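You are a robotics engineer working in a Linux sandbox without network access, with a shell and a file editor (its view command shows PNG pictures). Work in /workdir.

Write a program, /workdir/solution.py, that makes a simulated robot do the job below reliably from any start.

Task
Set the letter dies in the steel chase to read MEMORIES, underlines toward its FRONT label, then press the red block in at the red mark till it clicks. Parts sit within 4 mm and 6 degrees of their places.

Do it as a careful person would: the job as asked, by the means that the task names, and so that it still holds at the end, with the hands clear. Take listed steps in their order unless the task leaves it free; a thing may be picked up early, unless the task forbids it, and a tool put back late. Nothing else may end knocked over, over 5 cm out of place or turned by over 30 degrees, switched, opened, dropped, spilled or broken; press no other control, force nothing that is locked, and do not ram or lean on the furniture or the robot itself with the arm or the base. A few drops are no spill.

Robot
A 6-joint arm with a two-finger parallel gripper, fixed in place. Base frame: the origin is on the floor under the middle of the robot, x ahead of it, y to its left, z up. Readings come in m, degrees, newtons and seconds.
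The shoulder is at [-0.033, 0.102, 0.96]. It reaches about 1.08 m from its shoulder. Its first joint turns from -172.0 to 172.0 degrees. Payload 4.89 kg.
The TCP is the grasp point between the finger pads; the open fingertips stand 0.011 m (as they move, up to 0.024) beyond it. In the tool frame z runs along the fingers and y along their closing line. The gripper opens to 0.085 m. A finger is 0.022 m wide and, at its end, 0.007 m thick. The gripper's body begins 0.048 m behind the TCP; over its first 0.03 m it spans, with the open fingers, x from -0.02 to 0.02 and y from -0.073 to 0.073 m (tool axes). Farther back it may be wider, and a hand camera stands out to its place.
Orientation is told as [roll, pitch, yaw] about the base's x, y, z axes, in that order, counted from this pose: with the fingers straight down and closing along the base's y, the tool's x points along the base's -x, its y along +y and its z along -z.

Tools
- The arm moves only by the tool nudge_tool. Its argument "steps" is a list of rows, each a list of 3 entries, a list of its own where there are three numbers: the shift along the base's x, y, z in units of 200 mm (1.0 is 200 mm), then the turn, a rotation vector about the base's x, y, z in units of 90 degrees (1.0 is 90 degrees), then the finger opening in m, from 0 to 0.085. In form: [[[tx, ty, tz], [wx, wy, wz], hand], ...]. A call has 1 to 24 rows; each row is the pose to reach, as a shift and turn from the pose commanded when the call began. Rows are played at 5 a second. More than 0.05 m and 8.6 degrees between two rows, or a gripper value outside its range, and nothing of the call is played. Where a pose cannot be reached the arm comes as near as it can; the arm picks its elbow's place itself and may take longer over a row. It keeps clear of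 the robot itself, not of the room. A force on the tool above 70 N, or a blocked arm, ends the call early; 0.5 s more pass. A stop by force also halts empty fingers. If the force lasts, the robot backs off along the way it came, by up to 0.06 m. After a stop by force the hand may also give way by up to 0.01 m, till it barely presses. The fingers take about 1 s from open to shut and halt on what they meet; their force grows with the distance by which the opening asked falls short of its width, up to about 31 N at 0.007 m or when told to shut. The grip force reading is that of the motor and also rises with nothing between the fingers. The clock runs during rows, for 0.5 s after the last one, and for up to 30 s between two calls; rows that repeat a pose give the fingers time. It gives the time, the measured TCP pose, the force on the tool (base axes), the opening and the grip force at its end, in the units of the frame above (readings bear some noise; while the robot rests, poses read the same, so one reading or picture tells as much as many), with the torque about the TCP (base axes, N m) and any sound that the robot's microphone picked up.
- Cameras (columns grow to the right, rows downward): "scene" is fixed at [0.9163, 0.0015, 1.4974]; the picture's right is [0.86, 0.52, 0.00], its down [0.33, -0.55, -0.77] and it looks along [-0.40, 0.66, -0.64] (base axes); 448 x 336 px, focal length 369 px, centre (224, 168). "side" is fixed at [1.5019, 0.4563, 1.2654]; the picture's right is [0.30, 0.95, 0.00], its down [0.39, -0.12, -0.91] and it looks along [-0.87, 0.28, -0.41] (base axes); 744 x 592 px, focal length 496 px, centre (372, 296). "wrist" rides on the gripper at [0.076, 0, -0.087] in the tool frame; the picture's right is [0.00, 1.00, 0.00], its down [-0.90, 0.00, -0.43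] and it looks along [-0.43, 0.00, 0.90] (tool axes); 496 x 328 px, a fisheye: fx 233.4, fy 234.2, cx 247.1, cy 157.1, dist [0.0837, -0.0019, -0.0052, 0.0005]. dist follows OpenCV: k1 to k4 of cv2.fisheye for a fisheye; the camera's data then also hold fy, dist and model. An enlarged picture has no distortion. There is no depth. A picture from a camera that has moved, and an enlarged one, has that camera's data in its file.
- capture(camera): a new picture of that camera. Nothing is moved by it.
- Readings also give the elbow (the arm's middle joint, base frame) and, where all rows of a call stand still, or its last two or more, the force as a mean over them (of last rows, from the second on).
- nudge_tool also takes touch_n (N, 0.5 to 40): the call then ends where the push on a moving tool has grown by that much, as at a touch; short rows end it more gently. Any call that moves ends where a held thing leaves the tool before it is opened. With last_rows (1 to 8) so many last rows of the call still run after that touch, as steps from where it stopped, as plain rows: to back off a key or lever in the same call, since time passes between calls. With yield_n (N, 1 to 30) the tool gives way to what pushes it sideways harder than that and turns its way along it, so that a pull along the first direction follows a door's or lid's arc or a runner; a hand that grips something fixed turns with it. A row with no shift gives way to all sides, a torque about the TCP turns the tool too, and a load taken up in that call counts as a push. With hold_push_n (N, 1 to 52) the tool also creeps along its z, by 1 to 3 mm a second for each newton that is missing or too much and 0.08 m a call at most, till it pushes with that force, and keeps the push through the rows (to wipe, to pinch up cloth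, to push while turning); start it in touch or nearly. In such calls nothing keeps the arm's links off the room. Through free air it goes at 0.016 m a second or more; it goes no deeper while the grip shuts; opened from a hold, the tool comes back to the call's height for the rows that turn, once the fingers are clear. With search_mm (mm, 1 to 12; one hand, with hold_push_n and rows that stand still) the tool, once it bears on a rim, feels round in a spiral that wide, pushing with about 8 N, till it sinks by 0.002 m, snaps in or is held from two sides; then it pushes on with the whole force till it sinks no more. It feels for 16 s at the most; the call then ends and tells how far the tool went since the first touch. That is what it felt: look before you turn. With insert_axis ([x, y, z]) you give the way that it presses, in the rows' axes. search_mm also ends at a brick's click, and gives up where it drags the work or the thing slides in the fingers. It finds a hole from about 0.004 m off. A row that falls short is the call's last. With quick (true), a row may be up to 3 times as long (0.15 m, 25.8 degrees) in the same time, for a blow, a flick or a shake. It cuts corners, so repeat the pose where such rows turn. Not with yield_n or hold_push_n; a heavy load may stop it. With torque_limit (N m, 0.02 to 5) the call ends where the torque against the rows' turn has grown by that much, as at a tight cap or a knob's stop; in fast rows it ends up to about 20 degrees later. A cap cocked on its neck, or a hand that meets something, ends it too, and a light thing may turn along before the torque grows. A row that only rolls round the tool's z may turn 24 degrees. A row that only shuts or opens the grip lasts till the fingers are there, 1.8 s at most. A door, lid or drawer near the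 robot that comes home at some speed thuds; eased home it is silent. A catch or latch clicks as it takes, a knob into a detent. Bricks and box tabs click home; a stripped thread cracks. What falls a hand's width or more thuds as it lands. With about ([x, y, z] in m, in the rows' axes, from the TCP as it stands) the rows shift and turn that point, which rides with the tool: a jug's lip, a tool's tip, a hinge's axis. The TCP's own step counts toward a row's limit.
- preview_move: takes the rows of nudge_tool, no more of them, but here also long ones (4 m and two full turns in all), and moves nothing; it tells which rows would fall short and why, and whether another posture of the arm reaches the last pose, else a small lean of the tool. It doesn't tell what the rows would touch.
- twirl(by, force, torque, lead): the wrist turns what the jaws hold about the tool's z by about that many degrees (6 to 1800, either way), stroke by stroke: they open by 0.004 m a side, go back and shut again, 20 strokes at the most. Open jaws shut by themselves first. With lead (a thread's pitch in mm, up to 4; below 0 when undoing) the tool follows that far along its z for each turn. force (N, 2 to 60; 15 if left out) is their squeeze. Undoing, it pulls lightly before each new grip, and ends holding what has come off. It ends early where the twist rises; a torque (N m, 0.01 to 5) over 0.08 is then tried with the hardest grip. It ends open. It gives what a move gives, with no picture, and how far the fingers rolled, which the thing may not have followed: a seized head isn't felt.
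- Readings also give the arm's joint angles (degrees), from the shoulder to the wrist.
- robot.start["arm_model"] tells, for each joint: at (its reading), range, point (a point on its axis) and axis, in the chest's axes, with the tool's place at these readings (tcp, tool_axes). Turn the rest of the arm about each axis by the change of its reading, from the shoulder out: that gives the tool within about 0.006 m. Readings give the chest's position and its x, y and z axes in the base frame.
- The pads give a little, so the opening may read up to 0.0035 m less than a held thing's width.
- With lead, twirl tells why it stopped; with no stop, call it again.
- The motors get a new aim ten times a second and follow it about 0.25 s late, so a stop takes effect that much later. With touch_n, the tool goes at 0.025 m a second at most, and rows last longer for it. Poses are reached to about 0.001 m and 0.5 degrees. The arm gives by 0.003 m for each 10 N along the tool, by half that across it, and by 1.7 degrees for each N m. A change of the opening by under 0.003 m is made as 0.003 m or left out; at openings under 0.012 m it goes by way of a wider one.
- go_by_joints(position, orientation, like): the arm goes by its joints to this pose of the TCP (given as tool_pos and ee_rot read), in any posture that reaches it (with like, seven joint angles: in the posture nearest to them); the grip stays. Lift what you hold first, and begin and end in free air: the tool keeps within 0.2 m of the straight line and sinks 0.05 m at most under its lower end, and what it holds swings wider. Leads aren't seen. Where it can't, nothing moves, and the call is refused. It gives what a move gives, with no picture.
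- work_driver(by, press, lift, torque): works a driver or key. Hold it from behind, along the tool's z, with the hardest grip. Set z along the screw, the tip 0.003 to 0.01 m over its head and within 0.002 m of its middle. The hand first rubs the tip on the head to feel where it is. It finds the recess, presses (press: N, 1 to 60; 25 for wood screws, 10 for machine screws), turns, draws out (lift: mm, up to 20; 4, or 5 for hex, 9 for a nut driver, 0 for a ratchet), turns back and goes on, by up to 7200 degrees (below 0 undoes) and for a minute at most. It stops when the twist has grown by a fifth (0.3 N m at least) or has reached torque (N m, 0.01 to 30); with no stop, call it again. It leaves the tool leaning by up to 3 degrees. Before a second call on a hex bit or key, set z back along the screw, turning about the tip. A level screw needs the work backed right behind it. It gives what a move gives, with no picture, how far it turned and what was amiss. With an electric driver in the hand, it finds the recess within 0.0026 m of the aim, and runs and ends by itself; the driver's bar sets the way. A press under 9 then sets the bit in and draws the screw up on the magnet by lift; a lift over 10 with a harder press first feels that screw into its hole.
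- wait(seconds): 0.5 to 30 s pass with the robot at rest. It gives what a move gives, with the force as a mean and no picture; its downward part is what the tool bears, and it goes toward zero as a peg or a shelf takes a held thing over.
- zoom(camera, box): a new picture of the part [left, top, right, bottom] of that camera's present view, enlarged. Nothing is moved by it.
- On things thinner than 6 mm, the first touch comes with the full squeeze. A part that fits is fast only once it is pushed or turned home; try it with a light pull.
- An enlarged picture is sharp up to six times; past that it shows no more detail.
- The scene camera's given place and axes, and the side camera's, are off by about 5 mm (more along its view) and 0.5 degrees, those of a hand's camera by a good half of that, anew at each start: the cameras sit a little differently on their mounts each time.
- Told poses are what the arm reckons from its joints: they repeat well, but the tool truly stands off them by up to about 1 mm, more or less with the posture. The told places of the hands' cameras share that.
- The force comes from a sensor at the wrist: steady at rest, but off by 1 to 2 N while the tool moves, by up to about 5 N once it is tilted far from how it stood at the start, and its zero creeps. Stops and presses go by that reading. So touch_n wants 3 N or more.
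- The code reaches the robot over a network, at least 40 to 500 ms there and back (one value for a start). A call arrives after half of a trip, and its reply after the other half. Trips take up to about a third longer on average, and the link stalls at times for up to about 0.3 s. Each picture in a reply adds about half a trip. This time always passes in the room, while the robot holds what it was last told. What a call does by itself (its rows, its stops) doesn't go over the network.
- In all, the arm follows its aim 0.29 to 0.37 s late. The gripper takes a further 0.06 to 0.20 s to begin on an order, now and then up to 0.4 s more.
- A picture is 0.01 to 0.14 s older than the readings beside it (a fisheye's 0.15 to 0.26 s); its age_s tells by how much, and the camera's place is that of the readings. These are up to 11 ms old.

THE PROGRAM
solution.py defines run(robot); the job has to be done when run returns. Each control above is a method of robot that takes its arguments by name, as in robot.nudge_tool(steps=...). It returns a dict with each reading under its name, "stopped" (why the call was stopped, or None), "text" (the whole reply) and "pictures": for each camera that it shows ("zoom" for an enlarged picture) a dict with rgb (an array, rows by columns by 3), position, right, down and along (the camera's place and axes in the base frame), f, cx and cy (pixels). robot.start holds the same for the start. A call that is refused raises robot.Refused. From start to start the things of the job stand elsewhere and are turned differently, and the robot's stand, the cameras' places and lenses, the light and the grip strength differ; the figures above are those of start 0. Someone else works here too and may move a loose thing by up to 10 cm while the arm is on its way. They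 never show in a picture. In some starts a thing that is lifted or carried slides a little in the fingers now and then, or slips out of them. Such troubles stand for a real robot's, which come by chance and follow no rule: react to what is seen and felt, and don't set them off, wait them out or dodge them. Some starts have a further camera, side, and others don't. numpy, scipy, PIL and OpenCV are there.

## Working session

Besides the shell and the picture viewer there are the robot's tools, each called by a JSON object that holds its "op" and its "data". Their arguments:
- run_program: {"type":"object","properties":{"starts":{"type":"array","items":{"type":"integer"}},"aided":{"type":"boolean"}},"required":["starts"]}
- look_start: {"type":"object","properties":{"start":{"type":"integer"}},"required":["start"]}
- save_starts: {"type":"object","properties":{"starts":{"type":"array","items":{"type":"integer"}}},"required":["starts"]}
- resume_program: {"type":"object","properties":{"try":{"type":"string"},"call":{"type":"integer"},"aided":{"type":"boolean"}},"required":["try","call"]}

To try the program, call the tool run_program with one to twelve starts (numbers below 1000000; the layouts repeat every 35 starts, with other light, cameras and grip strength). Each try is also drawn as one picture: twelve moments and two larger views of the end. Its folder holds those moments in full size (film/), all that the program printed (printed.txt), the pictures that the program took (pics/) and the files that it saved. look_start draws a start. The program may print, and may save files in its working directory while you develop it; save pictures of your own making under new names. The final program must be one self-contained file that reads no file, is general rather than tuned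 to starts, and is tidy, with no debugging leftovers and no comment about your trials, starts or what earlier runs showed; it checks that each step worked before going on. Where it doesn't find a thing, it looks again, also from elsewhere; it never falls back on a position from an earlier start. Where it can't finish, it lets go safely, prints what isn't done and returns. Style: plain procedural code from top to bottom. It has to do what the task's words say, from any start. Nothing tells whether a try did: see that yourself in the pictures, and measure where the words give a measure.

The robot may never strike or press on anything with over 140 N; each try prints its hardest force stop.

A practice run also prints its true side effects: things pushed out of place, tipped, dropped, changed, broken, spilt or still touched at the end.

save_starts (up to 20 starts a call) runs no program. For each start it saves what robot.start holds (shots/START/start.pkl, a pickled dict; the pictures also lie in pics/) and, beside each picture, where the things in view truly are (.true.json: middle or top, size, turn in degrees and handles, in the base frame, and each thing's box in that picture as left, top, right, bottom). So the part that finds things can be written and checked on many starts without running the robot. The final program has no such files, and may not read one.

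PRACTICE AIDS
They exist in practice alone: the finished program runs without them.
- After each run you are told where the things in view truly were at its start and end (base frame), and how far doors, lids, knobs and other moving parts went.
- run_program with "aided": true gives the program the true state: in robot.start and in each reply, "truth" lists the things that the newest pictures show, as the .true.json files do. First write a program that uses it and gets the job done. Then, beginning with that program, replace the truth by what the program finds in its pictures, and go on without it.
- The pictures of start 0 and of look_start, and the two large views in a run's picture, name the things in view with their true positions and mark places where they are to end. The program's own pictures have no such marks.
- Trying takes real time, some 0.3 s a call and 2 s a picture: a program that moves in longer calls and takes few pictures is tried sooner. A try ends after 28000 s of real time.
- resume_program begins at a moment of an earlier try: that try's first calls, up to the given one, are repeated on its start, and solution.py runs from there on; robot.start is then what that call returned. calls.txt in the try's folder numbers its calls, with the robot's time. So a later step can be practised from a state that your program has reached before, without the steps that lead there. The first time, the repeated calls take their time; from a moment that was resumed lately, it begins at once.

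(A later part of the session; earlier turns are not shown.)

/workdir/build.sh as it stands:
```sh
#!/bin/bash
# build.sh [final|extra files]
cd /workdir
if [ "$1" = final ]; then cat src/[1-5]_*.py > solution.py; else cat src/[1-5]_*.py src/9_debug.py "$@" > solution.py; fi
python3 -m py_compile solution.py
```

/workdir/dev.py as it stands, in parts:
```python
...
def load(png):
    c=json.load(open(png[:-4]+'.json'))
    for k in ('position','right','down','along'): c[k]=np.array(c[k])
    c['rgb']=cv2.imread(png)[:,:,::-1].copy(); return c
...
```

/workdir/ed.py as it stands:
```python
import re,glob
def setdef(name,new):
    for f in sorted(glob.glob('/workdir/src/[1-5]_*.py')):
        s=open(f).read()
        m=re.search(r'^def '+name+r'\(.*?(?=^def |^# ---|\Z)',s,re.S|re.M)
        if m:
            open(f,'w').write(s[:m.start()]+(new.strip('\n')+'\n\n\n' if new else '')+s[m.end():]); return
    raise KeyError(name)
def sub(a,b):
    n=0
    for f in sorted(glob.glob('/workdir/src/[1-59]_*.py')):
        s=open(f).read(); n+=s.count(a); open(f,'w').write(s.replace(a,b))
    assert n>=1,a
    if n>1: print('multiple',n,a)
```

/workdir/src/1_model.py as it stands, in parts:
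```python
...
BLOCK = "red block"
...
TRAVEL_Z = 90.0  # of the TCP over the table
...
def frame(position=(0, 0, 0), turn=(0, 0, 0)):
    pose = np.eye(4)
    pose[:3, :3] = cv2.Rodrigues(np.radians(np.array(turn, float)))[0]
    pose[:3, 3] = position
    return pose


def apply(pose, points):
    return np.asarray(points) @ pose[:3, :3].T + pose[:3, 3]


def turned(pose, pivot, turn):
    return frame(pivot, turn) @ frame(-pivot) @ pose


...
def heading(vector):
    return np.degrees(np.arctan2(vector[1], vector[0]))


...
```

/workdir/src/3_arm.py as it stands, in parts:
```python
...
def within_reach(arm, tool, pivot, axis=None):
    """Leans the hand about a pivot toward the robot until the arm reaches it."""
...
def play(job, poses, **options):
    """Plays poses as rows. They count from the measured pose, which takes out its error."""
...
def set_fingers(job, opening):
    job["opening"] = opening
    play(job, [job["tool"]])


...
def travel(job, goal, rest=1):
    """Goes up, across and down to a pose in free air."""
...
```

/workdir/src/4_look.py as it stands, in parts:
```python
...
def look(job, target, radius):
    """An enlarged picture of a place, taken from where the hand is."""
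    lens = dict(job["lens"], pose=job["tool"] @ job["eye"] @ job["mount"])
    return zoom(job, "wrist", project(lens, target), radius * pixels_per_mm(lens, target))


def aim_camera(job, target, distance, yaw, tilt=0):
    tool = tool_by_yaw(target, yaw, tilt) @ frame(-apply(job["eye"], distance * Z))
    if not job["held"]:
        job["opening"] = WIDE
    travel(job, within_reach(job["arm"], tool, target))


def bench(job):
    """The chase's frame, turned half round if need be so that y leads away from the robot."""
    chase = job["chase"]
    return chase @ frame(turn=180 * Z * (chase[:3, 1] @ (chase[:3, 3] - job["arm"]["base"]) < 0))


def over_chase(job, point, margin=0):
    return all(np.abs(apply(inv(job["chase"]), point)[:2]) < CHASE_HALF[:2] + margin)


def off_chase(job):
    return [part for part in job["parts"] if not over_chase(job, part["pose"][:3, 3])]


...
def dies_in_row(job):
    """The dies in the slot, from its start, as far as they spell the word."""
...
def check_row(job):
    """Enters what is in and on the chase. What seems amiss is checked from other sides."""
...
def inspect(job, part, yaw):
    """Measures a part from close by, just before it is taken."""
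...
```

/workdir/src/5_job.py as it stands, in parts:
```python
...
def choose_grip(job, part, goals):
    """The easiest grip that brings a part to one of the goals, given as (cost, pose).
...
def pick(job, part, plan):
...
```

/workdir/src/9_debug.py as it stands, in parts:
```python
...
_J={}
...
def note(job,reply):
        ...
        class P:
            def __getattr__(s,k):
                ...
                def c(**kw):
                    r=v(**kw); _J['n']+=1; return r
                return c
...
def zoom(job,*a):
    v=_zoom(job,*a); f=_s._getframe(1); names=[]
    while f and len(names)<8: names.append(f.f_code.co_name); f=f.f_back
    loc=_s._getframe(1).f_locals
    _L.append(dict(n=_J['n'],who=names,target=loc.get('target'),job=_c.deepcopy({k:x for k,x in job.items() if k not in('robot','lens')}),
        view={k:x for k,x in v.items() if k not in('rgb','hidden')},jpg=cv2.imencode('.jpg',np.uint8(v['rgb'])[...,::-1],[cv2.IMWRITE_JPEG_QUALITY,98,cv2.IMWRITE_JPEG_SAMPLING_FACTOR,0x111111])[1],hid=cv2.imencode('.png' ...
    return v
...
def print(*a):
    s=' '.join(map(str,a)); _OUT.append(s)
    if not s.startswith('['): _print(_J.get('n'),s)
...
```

```bash
cd /workdir && cp solution.py backup_010.py; grep -n "" runs/010_start14/log.txt | sed -n '/fit_solid red/,$p' | grep -v "stops so far" | cut -c1-250 | awk 'NR<45 || NR>88'
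```

```text
121:[238 486.2s] fit_solid red block n=3 0.89 [726.0, 485.9, 766.4] [107.8, 90.0, 0.0] cpu 0.3
122:[238 486.2s] choose_grip red block [726.0, 485.9, 766.4] [107.8, 90.0, 0.0] -> None cpu 0.1
123:[238 486.2s] choose_grip red block [726.0, 485.9, 766.4] [107.8, 90.0, 0.0] -> grip [-21.0, 0.0, 12.1] [0.0, 60.0, 180.0] w22.0 o34.0 goal [-0.0, -160.0, 13.0] [0.0, 0.0, 18.1] cpu 0.3
124:[240 493.0s] play {'touch_n': 5} stop=False tool [87.3, -163.8, 29.0] [-0.1, -30.0, 120.5] F [0.3, -0.8, 0.2] cpu 0.0
125:[243 499.3s] measure_held [-0.2, -0.2, -24.2] [0.0, 60.0, 180.0] cpu 0.6
126:[244 504.0s] play {'touch_n': 5} stop=True tool [-20.2, -167.3, 26.7] [0.0, 60.3, -161.9] F [-0.9, 0.5, 3.1] part [-0.2, -160.5, 14.9] [0.0, -0.3, 18.1] cpu 0.0
127:[253 516.6s] fit_solid red block n=3 0.89 [665.6, 541.6, 771.4] [0.0, 0.0, 150.0] cpu 0.3
128:[253 516.6s] choose_grip red block [665.6, 541.6, 771.4] [0.0, 0.0, 150.0] -> None cpu 4.4
129:[253 516.6s] choose_grip red block [665.6, 541.6, 771.4] [0.0, 0.0, 150.0] -> grip [0.0, 0.0, 24.2] [0.0, 0.0, 180.0] w22.0 o34.0 goal [-0.0, -160.0, 13.0] [0.0, 0.0, -11.9] cpu 0.3
130:[255 526.3s] play {'touch_n': 5} stop=False tool [-0.3, -161.5, 37.8] [-0.3, -0.1, 18.3] F [-0.3, -1.2, -0.2] cpu 0.0
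131:[259 534.2s] measure_held [-0.7, 0.1, -24.8] [0.0, 0.0, 180.0] cpu 0.7
132:[260 539.2s] play {'touch_n': 5} stop=True tool [-0.6, -160.3, 37.8] [-0.2, 0.1, 168.0] F [-0.0, -0.8, -0.3] part [0.0, -160.5, 13.0] [0.2, -0.1, -12.0] cpu 0.0
133:[269 550.0s] fit_solid red block n=3 0.93 [666.6, 541.2, 771.4] [0.0, 0.0, 120.1] cpu 0.3
134:[269 550.0s] choose_grip red block [666.6, 541.2, 771.4] [0.0, 0.0, 120.1] -> grip [4.5, 0.0, 24.2] [0.0, -0.0, 0.0] w22.0 o34.0 goal [64.2, -2.3, 26.0] [16.0, 0.0, 0.0] cpu 2.2
135:[271 559.6s] play {'touch_n': 5} stop=False tool [-4.6, -159.6, 37.0] [-0.2, -0.1, 168.1] F [-0.1, -0.9, 0.1] cpu 0.0
136:[275 567.7s] measure_held [-5.0, 0.0, -24.4] [-0.0, 0.0, -0.0] cpu 0.7
137:[276 571.0s] play {'touch_n': 5} stop=False tool [68.3, -12.1, 61.9] [16.1, -0.2, -0.2] F [0.6, -1.2, -0.1] part [63.4, -5.2, 38.5] [16.1, -0.2, -0.2] cpu 0.0
138:[277 574.0s] play {'touch_n': 9} stop=True tool [69.6, -8.3, 49.5] [15.9, -0.1, 0.2] F [0.2, -0.8, 1.5] part [64.7, -1.6, 26.1] [15.9, -0.1, 0.2] cpu 0.0
139:[282 582.6s] play {'touch_n': 6} stop=True tool [69.9, -7.1, 66.6] [16.1, 0.0, -0.0] F [-0.1, -1.1, 1.1] cpu 0.0
140:[283 585.4s] play {'hold_push_n': 15} stop=False tool [69.9, -5.0, 66.9] [15.8, 0.0, -0.0] F [-0.6, -8.2, 13.9] cpu 0.0
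141:[284 588.2s] play {'hold_push_n': 28} stop=False tool [69.8, -3.6, 67.5] [16.0, 0.0, 0.1] F [-1.0, -11.9, 25.4] cpu 0.0
142:[285 591.0s] play {'hold_push_n': 40} stop=False tool [69.9, -0.4, 68.8] [16.5, 0.1, 0.1] F [-1.8, -12.5, 37.0] cpu 0.0
143:[286 593.9s] play {'hold_push_n': 52} stop=False tool [70.2, 4.7, 69.7] [17.4, 0.1, 0.1] F [-0.9, -8.6, 51.4] cpu 0.0
144:Looking again, as the red block didn't click.
145:[290 600.3s] check_row [('S', '[47.1, -0.2, 21.0] [0.0, 0.0, -0.1]'), ('red block', '[67.1, -5.1, 27.1] [0.0, 0.0, 48.0]')] row 8 cpu 0.9
146:[290 600.3s] survey [('red block', [828.0, 595.0], 0)] cpu 0.9
147:[296 608.9s] fit_solid red block n=3 0.77 [825.9, 595.5, 784.4] [127.8, -5.8, -52.6] cpu 0.5
148:[296 608.9s] choose_grip red block [825.9, 595.5, 784.4] [127.8, -5.8, -52.6] -> None cpu 0.1
149:[296 608.9s] choose_grip red block [825.9, 595.5, 784.4] [127.8, -5.8, -52.6] -> None cpu 11.0
150:Looking again, as there is no way to grip the red block.
151:[301 627.8s] check_row [('S', '[47.2, -0.1, 21.0] [0.0, 0.0, -0.1]'), ('red block', '[65.5, -4.7, 27.1] [0.0, 0.0, 48.0]')] row 8 cpu 2.0
152:[301 627.8s] survey [('red block', [827.0, 597.0], 0)] cpu 2.0
153:[307 635.9s] fit_solid red block n=3 0.76 [826.6, 595.7, 783.7] [127.5, -5.0, -52.5] cpu 0.5
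154:[307 635.9s] choose_grip red block [826.6, 595.7, 783.7] [127.5, -5.0, -52.5] -> None cpu 0.1
155:[307 635.9s] choose_grip red block [826.6, 595.7, 783.7] [127.5, -5.0, -52.5] -> None cpu 10.9
156:Looking again, as there is no way to grip the red block.
157:[312 654.8s] check_row [('S', '[47.2, -0.1, 21.0] [0.0, 0.0, -0.1]'), ('red block', '[65.5, -4.7, 27.1] [0.0, 0.0, 48.0]')] row 8 cpu 2.2
158:[312 654.8s] survey [('red block', [827.0, 597.0], 0)] cpu 2.2
159:[318 663.0s] fit_solid red block n=3 0.78 [826.6, 595.4, 783.9] [128.0, -4.6, -52.0] cpu 0.6
160:[318 663.0s] choose_grip red block [826.6, 595.4, 783.9] [128.0, -4.6, -52.0] -> None cpu 0.1
161:[318 663.0s] choose_grip red block [826.6, 595.4, 783.9] [128.0, -4.6, -52.0] -> None cpu 12.3
162:Looking again, as there is no way to grip the red block.
163:[323 683.5s] check_row [('S', '[47.2, -0.1, 21.0] [0.0, 0.0, -0.1]'), ('red block', '[65.5, -4.7, 27.1] [0.0, 0.0, 48.0]')] row 8 cpu 2.1
164:[323 683.5s] survey [('red block', [827.0, 597.0], 0)] cpu 2.1
209:[410 900.6s] choose_grip red block [668.1, 545.4, 771.4] [0.0, 0.0, 135.0] -> grip [0.0, 0.0, 24.2] [0.0, 0.0, 180.0] w22.0 o34.0 goal [-0.0, -160.0, 13.0] [0.0, 0.0, -12.1] cpu 0.3
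210:[412 910.9s] play {'touch_n': 5} stop=False tool [-2.7, -157.3, 36.7] [0.0, -0.2, 3.1] F [0.8, -1.1, 0.0] cpu 0.0
211:[416 918.9s] measure_held [-0.3, -0.1, -23.9] [0.0, 0.0, 180.0] cpu 0.7
212:[417 923.9s] play {'touch_n': 5} stop=True tool [-0.3, -159.4, 36.8] [0.3, 0.1, 167.8] F [-0.1, -0.7, 0.1] part [-0.0, -159.5, 12.9] [-0.3, -0.1, -12.2] cpu 0.0
213:[426 934.6s] fit_solid red block n=3 0.94 [667.2, 541.7, 771.4] [0.0, 0.0, -59.5] cpu 0.3
214:[426 934.6s] choose_grip red block [667.2, 541.7, 771.4] [0.0, 0.0, -59.5] -> grip [-4.5, -0.0, 24.2] [0.0, 0.0, 180.0] w22.0 o34.0 goal [64.1, -2.3, 26.0] [-16.0, 0.0, 180.0] cpu 2.3
215:[428 944.4s] play {'touch_n': 5} stop=False tool [-4.4, -159.4, 36.9] [-0.1, -0.1, 168.6] F [-0.0, -0.6, -0.5] cpu 0.0
216:[432 952.7s] measure_held [-5.1, -0.0, -24.1] [0.0, 0.0, 180.0] cpu 0.7
217:[433 956.0s] play {'touch_n': 5} stop=False tool [68.5, -12.1, 61.9] [16.0, -0.0, 0.2] F [0.5, -0.7, -0.1] part [63.3, -5.5, 38.7] [-16.0, 0.0, -179.8] cpu 0.0
218:[434 959.0s] play {'touch_n': 9} stop=True tool [69.5, -8.2, 49.5] [16.0, 0.0, 0.1] F [0.2, -1.0, 0.5] part [64.4, -1.6, 26.3] [-16.0, 0.0, -179.9] cpu 0.0
219:[439 966.7s] play {'touch_n': 6} stop=True tool [69.6, -6.3, 67.2] [16.7, -0.1, -0.0] F [-0.1, -0.7, 0.8] cpu 0.0
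220:[440 969.5s] play {'hold_push_n': 15} stop=False tool [70.2, -5.2, 65.1] [16.5, 0.1, -0.0] F [-0.8, -7.5, 13.0] cpu 0.0
221:[441 972.3s] play {'hold_push_n': 28} stop=False tool [70.7, -4.3, 65.1] [16.4, 0.1, 0.1] F [-1.0, -13.9, 23.3] cpu 0.0
223:   TEXT 442 stopped in row 10: the force on the tool passed its limit at 70 N (the readings are from after the stop); the commanded pose is now the measured one
224:[442 974.9s] play {'hold_push_n': 40} stop=True tool [70.8, -4.2, 65.2] [16.2, 0.1, 0.1] F [-1.1, -5.5, 4.9] cpu 0.0
226:   TEXT 443 stopped in row 4: the force on the tool passed its limit at 70 N (the readings are from after the stop); the commanded pose is now the measured one
227:[443 976.2s] play {'hold_push_n': 52} stop=True tool [71.0, -3.0, 63.6] [16.1, 0.2, 0.1] F [0.4, -1.5, 2.8] cpu 0.0
229:Looking again, as the red block didn't click.
232:[447 982.7s] check_row [('S', '[47.1, -0.1, 21.0] [0.0, 0.0, 0.3]'), ('red block', '[66.7, -0.8, 27.1] [0.0, 0.0, 47.8]')] row 8 cpu 1.0
233:[447 982.7s] survey [('red block', [831.0, 599.0], 0)] cpu 1.0
237:[453 991.3s] fit_solid red block n=3 0.74 [827.3, 597.9, 786.9] [89.7, -5.1, -50.1] cpu 0.5
238:[453 991.3s] choose_grip red block [827.3, 597.9, 786.9] [89.7, -5.1, -50.1] -> None cpu 0.0
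239:[453 991.3s] choose_grip red block [827.3, 597.9, 786.9] [89.7, -5.1, -50.1] -> None cpu 12.2
240:Looking again, as there is no way to grip the red block.
244:[458 1011.5s] check_row [('S', '[47.2, -0.1, 21.0] [0.0, 0.0, 0.0]'), ('red block', '[64.6, -1.2, 27.1] [0.0, 0.0, 47.8]')] row 8 cpu 2.3
245:[458 1011.5s] survey [('red block', [829.0, 601.0], 0)] cpu 2.3
249:[464 1019.8s] fit_solid red block n=3 0.75 [828.9, 601.2, 783.5] [16.6, 2.3, -47.9] cpu 0.5
252:[466 1026.2s] play {'touch_n': 6} stop=True tool [70.0, -7.0, 63.1] [16.7, -0.1, -0.2] F [0.0, 0.0, 1.2] cpu 0.0
253:   TEXT 467 heard: snap
255:[467 1029.0s] play {'hold_push_n': 15} stop=False tool [70.4, -4.9, 59.5] [16.6, -0.1, -0.2] F [1.0, -9.3, 14.8] cpu 0.0
259:[472 1038.2s] check_row [('S', '[47.2, -0.1, 21.0] [0.0, 0.0, -0.0]'), ('red block', '[65.3, -1.0, 27.1] [0.0, 0.0, 47.8]')] row 8 cpu 2.0
260:Done: the chase reads MEMORIES and the red block has clicked in.
```

```bash
cd /workdir && for r in 29 33; do echo == $r; grep -B4 -A5 "left the tool" runs/010_start$r/log.txt | cut -c1-300; grep "measure_held\|'touch_n': 9" runs/010_start$r/log.txt | sed 's/tool.*part/part/' | cut -c1-150; done
```

```text
== 29
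[19 37.4s] survey [('M', [677.0, 244.0], -99), ('I', [612.0, 267.0], -128), ('E', [718.0, 302.0], 136), ('red block', [793.0, 280.0], 0), ('E', [622.0, 436.0], 99), ('S', [600.0, 599.0], -42), ('R', [590.0, 407.0], -80), ('M', [498.0, 514.0], -67), ('O', [638.0, 360.0], 10)] cpu 6.7
[19 37.4s] choose_grip M [498.4, 513.8, 774.2] [0.0, 0.0, -66.8] -> grip [4.5, 0.0, 24.2] [0.0, 0.0, 180.0] w22.0 o34.0 goal [-63.1, -0.0, 21.0] [0.0, 0.0, 0.0] cpu 0.1
[21 40.7s] choose_grip M [497.8, 513.2, 774.2] [0.0, 0.0, -66.8] -> grip [4.5, 0.0, 24.2] [0.0, 0.0, 180.0] w22.0 o34.0 goal [-63.1, -0.0, 21.0] [0.0, 0.0, 0.0] cpu 0.1
[23 44.9s] play {'touch_n': 5} stop=False tool [205.4, 94.4, 36.6] [-0.1, 0.1, -32.1] F [0.3, -0.1, -1.0] cpu 0.0
   TEXT 25 stopped in row 8: the held thing left the tool; the commanded pose is now the measured one
Looking again, as a part has slipped out of the fingers.
[28 51.0s] check_row [] row 0 cpu 0.6
[36 62.2s] survey [('I', [611.0, 267.0], -128), ('E', [718.0, 302.0], 136), ('M', [677.0, 244.0], -100), ('red block', [793.0, 280.0], 0), ('R', [590.0, 407.0], -80), ('E', [622.0, 435.0], 99), ('O', [638.0, 360.0], 10), ('S', [600.0, 599.0], -42), ('fallen die', [508.0, 485.0], 0), ('red block', [7
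[36 62.2s] choose_grip M [677.2, 243.7, 774.2] [0.0, 0.0, -99.5] -> grip [4.5, 0.0, 24.2] [0.0, 0.0, 180.0] w22.0 o34.0 goal [-63.1, 0.0, 21.0] [0.0, 0.0, -0.0] cpu 0.1
[38 70.0s] choose_grip M [677.9, 244.6, 774.2] [0.0, 0.0, -99.5] -> grip [4.5, 0.0, 24.2] [0.0, 0.0, 180.0] w22.0 o34.0 goal [-63.1, 0.0, 21.0] [0.0, 0.0, -0.0] cpu 0.1
[40 74.7s] play {'touch_n': 5} stop=False tool [-92.5, 214.5, 36.9] [0.1, 0.2, -64.8] F [-0.4, 0.1, -0.4] cpu 0.0
[43 80.5s] measure_held [4.6, -0.1, -23.9] [0.0, 0.0, 180.0] cpu 0.7
[44 83.6s] play {'touch_n': 5} stop=False tool [-57.9, -0.4, 58.7] [-0.1, -0.0, 179.9] F [0.6, -0.0, 0.8] part [-62.6, -0.3, 34.8] [0.1, 0.0, -0.1] cpu 0.0
   TEXT 45 stopped in row 1: the held thing left the tool; the commanded pose is now the measured one
Looking again, as a part has slipped out of the fingers.
[48 88.7s] check_row [('M', '[-62.1, 0.1, 21.0] [0.0, 0.0, -1.6]')] row 1 cpu 0.9
[56 99.6s] survey [('I', [611.0, 267.0], -128), ('E', [718.0, 302.0], 136), ('red block', [793.0, 280.0], 0), ('R', [590.0, 407.0], -80), ('O', [638.0, 360.0], 10), ('S', [600.0, 599.0], -41), ('E', [622.0, 436.0], 99), ('fallen die', [508.0, 486.0], 0), ('red block', [740.0, 1003.0], 0)] cpu 8.3
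[59 112.1s] play {'touch_n': 5} stop=False tool [-40.8, -0.0, 46.4] [0.1, 0.0, 180.0] F [0.6, -0.4, -0.3] cpu 0.0
[60 114.2s] play {'touch_n': 8} stop=False tool [-46.9, 0.1, 46.8] [0.1, 0.4, -179.9] F [7.5, -0.3, 1.6] cpu 0.0
--
[119 225.0s] check_row [('E', '[-49.1, 0.1, 21.0] [0.0, 0.0, 0.1]'), ('M', '[-33.0, 0.0, 21.0] [0.0, 0.0, -0.1]')] row 3 cpu 0.6
[119 225.0s] choose_grip O [637.9, 361.1, 774.2] [0.0, 0.0, 9.0] -> grip [4.5, -0.0, 24.2] [0.0, -0.0, 0.0] w22.0 o34.0 goal [-14.8, -0.0, 21.0] [0.0, 0.0, 0.0] cpu 0.1
[121 228.0s] choose_grip O [638.1, 361.1, 774.2] [0.0, 0.0, 9.9] -> grip [4.5, -0.0, 24.2] [0.0, -0.0, 0.0] w22.0 o34.0 goal [-14.8, -0.0, 21.0] [0.0, 0.0, 0.0] cpu 0.1
[123 232.3s] play {'touch_n': 5} stop=False tool [4.7, 133.6, 37.1] [0.0, -0.0, -135.1] F [-0.5, -0.1, -0.5] cpu 0.0
   TEXT 125 stopped in row 6: the held thing left the tool; the commanded pose is now the measured one
Looking again, as a part has slipped out of the fingers.
[128 237.9s] check_row [('E', '[-49.4, 0.2, 21.0] [0.0, 0.0, 0.7]'), ('M', '[-33.4, 0.1, 21.0] [0.0, 0.0, -0.3]')] row 3 cpu 0.6
[136 248.4s] survey [('E', [718.0, 302.0], 137), ('red block', [793.0, 280.0], 0), ('R', [590.0, 407.0], -80), ('S', [600.0, 599.0], -42), ('fallen die', [628.0, 363.0], 0), ('I', [611.0, 267.0], -129), ('red block', [740.0, 1004.0], 0)] cpu 7.2
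[142 258.8s] fit_solid fallen die n=3 0.84 [627.0, 362.5, 769.2] [156.5, 90.0, 0.0] cpu 0.3
[142 258.8s] choose_grip fallen die [627.0, 362.5, 769.2] [156.5, 90.0, 0.0] -> grip [-21.0, 0.0, 12.1] [0.0, 60.0, 180.0] w22.0 o34.0 goal [-0.0, 80.0, 13.0] [0.0, 0.0, -40.4] cpu 0.3
[43 80.5s] measure_held [4.6, -0.1, -23.9] [0.0, 0.0, 180.0] cpu 0.7
[70 132.6s] measure_held [4.8, -0.2, -24.5] [0.0, 0.0, 180.0] cpu 0.6
[72 138.6s] play {'touch_n': 9} stop=True part [-45.3, 0.2, 21.2] [-0.1, -0.2, 0.2] cpu 0.0
[90 169.4s] measure_held [5.4, -0.1, -24.3] [60.0, 0.0, -90.0] cpu 0.5
[111 209.6s] measure_held [4.8, -0.2, -24.1] [0.0, 0.0, 180.0] cpu 0.6
[113 215.7s] play {'touch_n': 9} stop=True part [-31.1, 0.3, 21.2] [0.1, 0.2, 0.2] cpu 0.0
[148 271.8s] measure_held [-0.3, -0.1, -23.9] [0.0, 60.0, 180.0] cpu 0.6
[169 311.2s] measure_held [3.8, -0.1, -24.8] [0.0, 0.0, 180.0] cpu 0.7
[171 317.2s] play {'touch_n': 9} stop=True part [-14.5, 0.2, 21.1] [-0.2, -0.2, -0.1] cpu 0.0
[185 340.3s] measure_held [4.8, -0.1, -24.6] [0.0, 0.0, 180.0] cpu 0.5
[187 346.3s] play {'touch_n': 9} stop=True part [1.2, 0.1, 20.9] [-0.2, 0.0, 0.2] cpu 0.0
[200 368.4s] measure_held [4.6, 0.4, -24.6] [0.0, -3.0, 180.0] cpu 0.6
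[202 374.4s] play {'touch_n': 9} stop=True part [17.2, -0.0, 20.7] [-0.3, 0.2, -0.2] cpu 0.0
[215 396.7s] measure_held [4.4, 0.3, -24.1] [0.0, -3.1, 180.0] cpu 0.6
[217 402.5s] play {'touch_n': 9} stop=True part [33.3, -0.2, 21.0] [-0.1, -0.2, -0.1] cpu 0.0
[231 428.4s] measure_held [4.8, 0.1, -24.4] [0.0, 0.0, 180.0] cpu 0.7
[233 434.3s] play {'touch_n': 9} stop=True part [49.0, 0.0, 21.1] [-0.0, -0.3, -0.1] cpu 0.0
[250 464.3s] measure_held [5.2, 0.3, -33.3] [-0.0, 30.0, 0.0] cpu 0.7
[252 469.5s] play {'touch_n': 9} stop=True part [64.7, 0.0, 28.2] [0.2, 0.2, 179.8] cpu 0.0
[254 471.4s] measure_held [5.3, 0.4, -33.4] [-0.0, 30.0, -0.0] cpu 0.7
[256 477.5s] play {'touch_n': 9} stop=True part [64.0, -0.0, 21.5] [-0.3, 0.2, 179.8] cpu 0.0
== 33
[30 56.1s] survey [('R', [609.0, 566.0], -56), ('E', [542.0, 535.0], 128), ('S', [504.0, 711.0], -37), ('M', [441.0, 682.0], -7), ('I', [769.0, 464.0], -126), ('O', [745.0, 562.0], 64), ('E', [713.0, 536.0], 71), ('M', [631.0, 433.0], 116), ('red block', [815.0, 556.0], 0)] cpu 6.3
[30 56.1s] choose_grip M [440.5, 681.9, 774.2] [0.0, 0.0, -6.7] -> grip [4.5, 0.0, 24.2] [0.0, 0.0, 180.0] w22.0 o34.0 goal [-63.1, -0.0, 21.0] [0.0, 0.0, -0.0] cpu 0.1
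[32 67.1s] choose_grip M [440.8, 681.3, 774.2] [0.0, 0.0, -6.7] -> grip [4.5, 0.0, 24.2] [0.0, 0.0, 180.0] w22.0 o34.0 goal [-63.1, -0.0, 21.0] [0.0, 0.0, -0.0] cpu 0.1
[34 72.1s] play {'touch_n': 5} stop=False tool [-177.9, -70.8, 37.7] [0.1, 0.3, -161.1] F [0.3, 0.1, -0.1] cpu 0.0
   TEXT 36 stopped in row 6: the held thing left the tool; the commanded pose is now the measured one
Looking again, as a part has slipped out of the fingers.
[39 80.3s] check_row [] row 0 cpu 0.4
[51 104.8s] survey [('M', [631.0, 433.0], 116), ('S', [508.0, 714.0], -27), ('fallen die', [493.0, 683.0], 0), ('E', [542.0, 534.0], 128), ('E', [712.0, 536.0], 71), ('O', [744.0, 563.0], 64), ('R', [608.0, 567.0], -56), ('I', [769.0, 465.0], -126), ('red block', [814.0, 556.0], 0), ('red block', [9
[51 104.8s] choose_grip M [631.2, 432.8, 774.2] [0.0, 0.0, 116.4] -> grip [4.5, 0.0, 24.2] [0.0, -0.0, 0.0] w22.0 o34.0 goal [-63.1, 0.0, 21.0] [0.0, 0.0, 0.0] cpu 0.1
[53 112.4s] choose_grip M [631.9, 432.9, 774.2] [0.0, 0.0, 116.5] -> grip [4.5, 0.0, 24.2] [0.0, -0.0, 0.0] w22.0 o34.0 goal [-63.1, 0.0, 21.0] [0.0, 0.0, 0.0] cpu 0.1
[55 117.2s] play {'touch_n': 5} stop=False tool [94.2, -211.8, 36.8] [-0.3, 0.1, 142.0] F [0.3, -0.1, -0.2] cpu 0.0
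   TEXT 57 stopped in row 7: the held thing left the tool; the commanded pose is now the measured one
Looking again, as a part has slipped out of the fingers.
[60 124.5s] check_row [] row 0 cpu 0.4
[72 146.4s] survey [('M', [623.0, 466.0], 98), ('S', [509.0, 714.0], -27), ('fallen die', [493.0, 684.0], 0), ('E', [542.0, 535.0], 128), ('E', [712.0, 537.0], 71), ('O', [744.0, 563.0], 64), ('R', [608.0, 567.0], -56), ('I', [769.0, 465.0], -126), ('red block', [814.0, 556.0], 0), ('red block', [96
[72 146.4s] choose_grip M [623.0, 466.3, 774.2] [0.0, 0.0, 97.7] -> grip [4.5, 0.0, 24.2] [0.0, -0.0, 0.0] w22.0 o34.0 goal [-63.1, -0.0, 21.0] [0.0, 0.0, -0.0] cpu 0.1
[74 153.5s] choose_grip M [623.5, 466.7, 774.2] [0.0, 0.0, 97.7] -> grip [4.5, 0.0, 24.2] [0.0, -0.0, 0.0] w22.0 o34.0 goal [-63.1, -0.0, 21.0] [0.0, 0.0, -0.0] cpu 0.1
--
[171 360.8s] check_row [('O', '[-17.0, 0.0, 21.0] [0.0, 0.0, 0.1]'), ('R', '[-1.0, -0.4, 21.0] [0.0, 0.0, 0.2]')] row 5 cpu 0.7
[171 360.8s] choose_grip I [769.5, 463.9, 774.2] [0.0, 0.0, -125.9] -> grip [4.5, 0.0, 24.2] [0.0, 0.0, 180.0] w22.0 o34.0 goal [17.2, 0.0, 21.0] [0.0, 0.0, -0.0] cpu 0.1
[173 364.8s] choose_grip I [769.5, 464.4, 774.2] [0.0, 0.0, -126.1] -> grip [4.5, 0.0, 24.2] [0.0, 0.0, 180.0] w22.0 o34.0 goal [17.2, 0.0, 21.0] [0.0, 0.0, -0.0] cpu 0.1
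[175 369.7s] play {'touch_n': 5} stop=False tool [207.7, -130.4, 36.9] [-0.1, -0.1, 79.3] F [0.0, 0.0, 0.0] cpu 0.0
   TEXT 177 stopped in row 11: the held thing left the tool; the commanded pose is now the measured one
Looking again, as a part has slipped out of the fingers.
[180 378.1s] check_row [('O', '[-17.0, 0.0, 21.0] [0.0, 0.0, -0.2]'), ('R', '[-0.9, -0.4, 21.0] [0.0, 0.0, -0.3]')] row 5 cpu 0.7
[184 381.2s] survey [('E', [542.0, 535.0], 128), ('S', [508.0, 714.0], -27), ('I', [717.0, 551.0], -81), ('red block', [816.0, 556.0], 0)] cpu 5.7
[184 381.2s] choose_grip I [716.5, 551.1, 774.2] [0.0, 0.0, -81.1] -> grip [4.5, 0.0, 24.2] [0.0, -0.0, 0.0] w22.0 o34.0 goal [17.3, 0.0, 21.0] [0.0, 0.0, -0.0] cpu 0.1
[186 392.6s] choose_grip I [716.6, 551.6, 774.2] [0.0, 0.0, -81.3] -> grip [4.5, 0.0, 24.2] [0.0, -0.0, 0.0] w22.0 o34.0 goal [17.3, 0.0, 21.0] [0.0, 0.0, -0.0] cpu 0.1
[79 165.2s] measure_held [-5.5, 0.2, -24.8] [-0.0, 0.0, 0.0] cpu 0.7
[81 171.9s] play {'touch_n': 9} stop=True part [-63.0, -0.0, 21.0] [0.2, 0.0, -0.0] cpu 0.0
[94 196.2s] measure_held [-5.7, 0.0, -24.4] [-0.0, 0.0, -0.0] cpu 0.7
[96 202.8s] play {'touch_n': 9} stop=True part [-47.0, -0.0, 22.7] [-0.2, 0.1, 0.4] cpu 0.0
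[114 241.2s] measure_held [8.7, 0.1, -27.3] [0.0, 74.8, 180.0] cpu 0.6
[133 281.0s] measure_held [-5.2, 0.1, -24.4] [-0.0, 0.0, 0.0] cpu 0.6
[135 287.7s] play {'touch_n': 9} stop=True part [-30.7, -0.2, 21.2] [0.3, -0.3, 0.0] cpu 0.0
[148 312.0s] measure_held [-4.8, 0.1, -23.9] [0.0, 0.0, -0.0] cpu 0.6
[150 318.8s] play {'touch_n': 9} stop=True part [-14.7, 0.2, 20.9] [0.1, 0.1, 0.0] cpu 0.0
[163 344.2s] measure_held [-4.3, 0.4, -24.1] [-0.0, 0.0, 0.0] cpu 0.6
[165 351.0s] play {'touch_n': 9} stop=True part [1.1, 0.1, 21.0] [-0.3, 0.1, 0.1] cpu 0.0
[191 402.8s] measure_held [-3.8, 0.6, -23.6] [0.0, 0.0, -0.0] cpu 0.7
[193 409.7s] play {'touch_n': 9} stop=True part [17.8, -0.3, 21.4] [0.2, -0.5, -0.1] cpu 0.0
[207 437.3s] measure_held [-5.0, 0.1, -24.3] [0.0, 0.0, -0.0] cpu 0.7
[209 444.0s] play {'touch_n': 9} stop=True part [33.2, -0.3, 21.1] [-0.2, 0.0, 0.0] cpu 0.0
[222 469.4s] measure_held [5.0, 0.0, -24.4] [0.0, 0.0, 180.0] cpu 0.7
[224 476.0s] play {'touch_n': 9} stop=True part [49.2, -0.2, 21.1] [0.0, 0.1, -0.1] cpu 0.0
[241 504.6s] measure_held [-5.7, 0.1, -25.0] [0.0, -15.0, 180.0] cpu 0.6
[243 510.4s] play {'touch_n': 9} stop=True part [64.6, -0.1, 29.2] [-0.1, 0.1, 180.0] cpu 0.0
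[245 512.5s] measure_held [-5.2, 0.4, -25.2] [0.0, -15.0, 180.0] cpu 0.7
[247 519.3s] play {'touch_n': 9} stop=True part [64.4, 0.3, 22.2] [-0.1, 0.1, 179.9] cpu 0.0
```

```bash
cd /workdir
python3 - <<'EOF'
from ed import *
sub("r=v(**kw); _J['n']+=1; return r","r=v(**kw); _J['n']+=1; _J['truth']=r.get('truth'); return r")
sub("_L.append(dict(n=_J['n'],","_L.append(dict(n=_J['n'],truth=_J.get('truth'),case=_J.get('case'),")
EOF
cat > h_drop.py <<'EOF'
_adv=advance
def advance(job):
    rng=np.random.default_rng(int(job['chase'][0,3]*1000))
    k=int(rng.integers(1,5))
    if len(dies_in_row(job))<k: return _adv(job)
    if _J.get('dropped'): return True
    _J['dropped']=1
    loose=off_chase(job); loose.sort(key=lambda p:(p['kind']!=BLOCK,rng.random()))
    xs=list(rng.permutation([-55,0,55]))
    for part in loose:
        if not xs: break
        try:
            part=inspect(job,part,heading(bench(job)[:3,1]))
            plan=choose_grip(job,part,[(0,part['pose'])])
            pick(job,part,plan)
            p=apply(bench(job),[xs[-1]+rng.uniform(-8,8),rng.uniform(-20,8),TRAVEL_Z-3])
            t=turned(job['tool'],job['tool'][:3,3],rng.uniform(-40,40)*Z); t[:3,3]=p
            travel(job,within_reach(job['arm'],t,p)); job['held']=None; set_fingers(job,50); xs.pop()
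            play(job,[job['tool']]*4)
        except RuntimeError as e: print(e); job['held']=None
    check_row(job)
    for th in _J['truth']:
        if th['name'] not in ('letter die','locking block'): continue
        m=1000*np.array(th['middle'])
        if not over_chase(job,m,25) or any(norm(d['pose'][:3,3]-m)<5 for d in dies_in_row(job)): continue
        print(np.round(apply(inv(job['chase']),m),1),[(p['kind'],round(norm(p['pose'][:3,3]-m))) for p in job['parts'] if norm(p['pose'][:3,3]-m)<20 and 'seat' not in p])
        _J['case']=th; m=m+rng.normal(0,2.5,3)
        for turn,tilt,ahead in((110,-5,0),(45,-10,0),(0,0,72),(-45,-10,0),(-110,-5,0)):
            yaw=heading(m-job['arm']['base'])+turn
            aim_camera(job,apply(frame(m,yaw*Z),ahead*X),190,yaw,tilt); look(job,m,48)
    return True
EOF
python3 -c "
import json;print(json.load(open('shots/1/pics/000_scene.true.json'))[:1] if isinstance(json.load(open('shots/1/pics/000_scene.true.json')),list) else list(json.load(open('shots/1/pics/000_scene.true.json')).items())[:1])" | cut -c1-600; cat tab.py | head; grep -h "red block.*red block" runs/010*/log.txt | grep -o "('red block[^)]*)" | sort | uniq -c
```

```text
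[('time_s', 0.0)]
import json,pickle,glob,numpy as np
def things(s):
    th={}
    for f in sorted(glob.glob(f'shots/{s}/pics/*.true.json')):
        for t in json.load(open(f))['things']: th[(t['name'],tuple(t['centre']))]=t
    return list(th.values())
if __name__=='__main__':
  for s in range(35):
    d=pickle.load(open(f'shots/{s}/start.pkl','rb')); th=things(s)
    b=np.array(d['arm_model']['point'][0][:2]); ch=[t for t in th if t['name']=='steel chase'][0]
      1 ('red block', [740.0, 1003.0], 0)
      2 ('red block', [740.0, 1004.0], 0)
      3 ('red block', [793.0, 280.0], 0)
      2 ('red block', [814.0, 556.0], 0)
      1 ('red block', [965.0, 867.0], 0)
      1 ('red block', [967.0, 867.0], 0)
```

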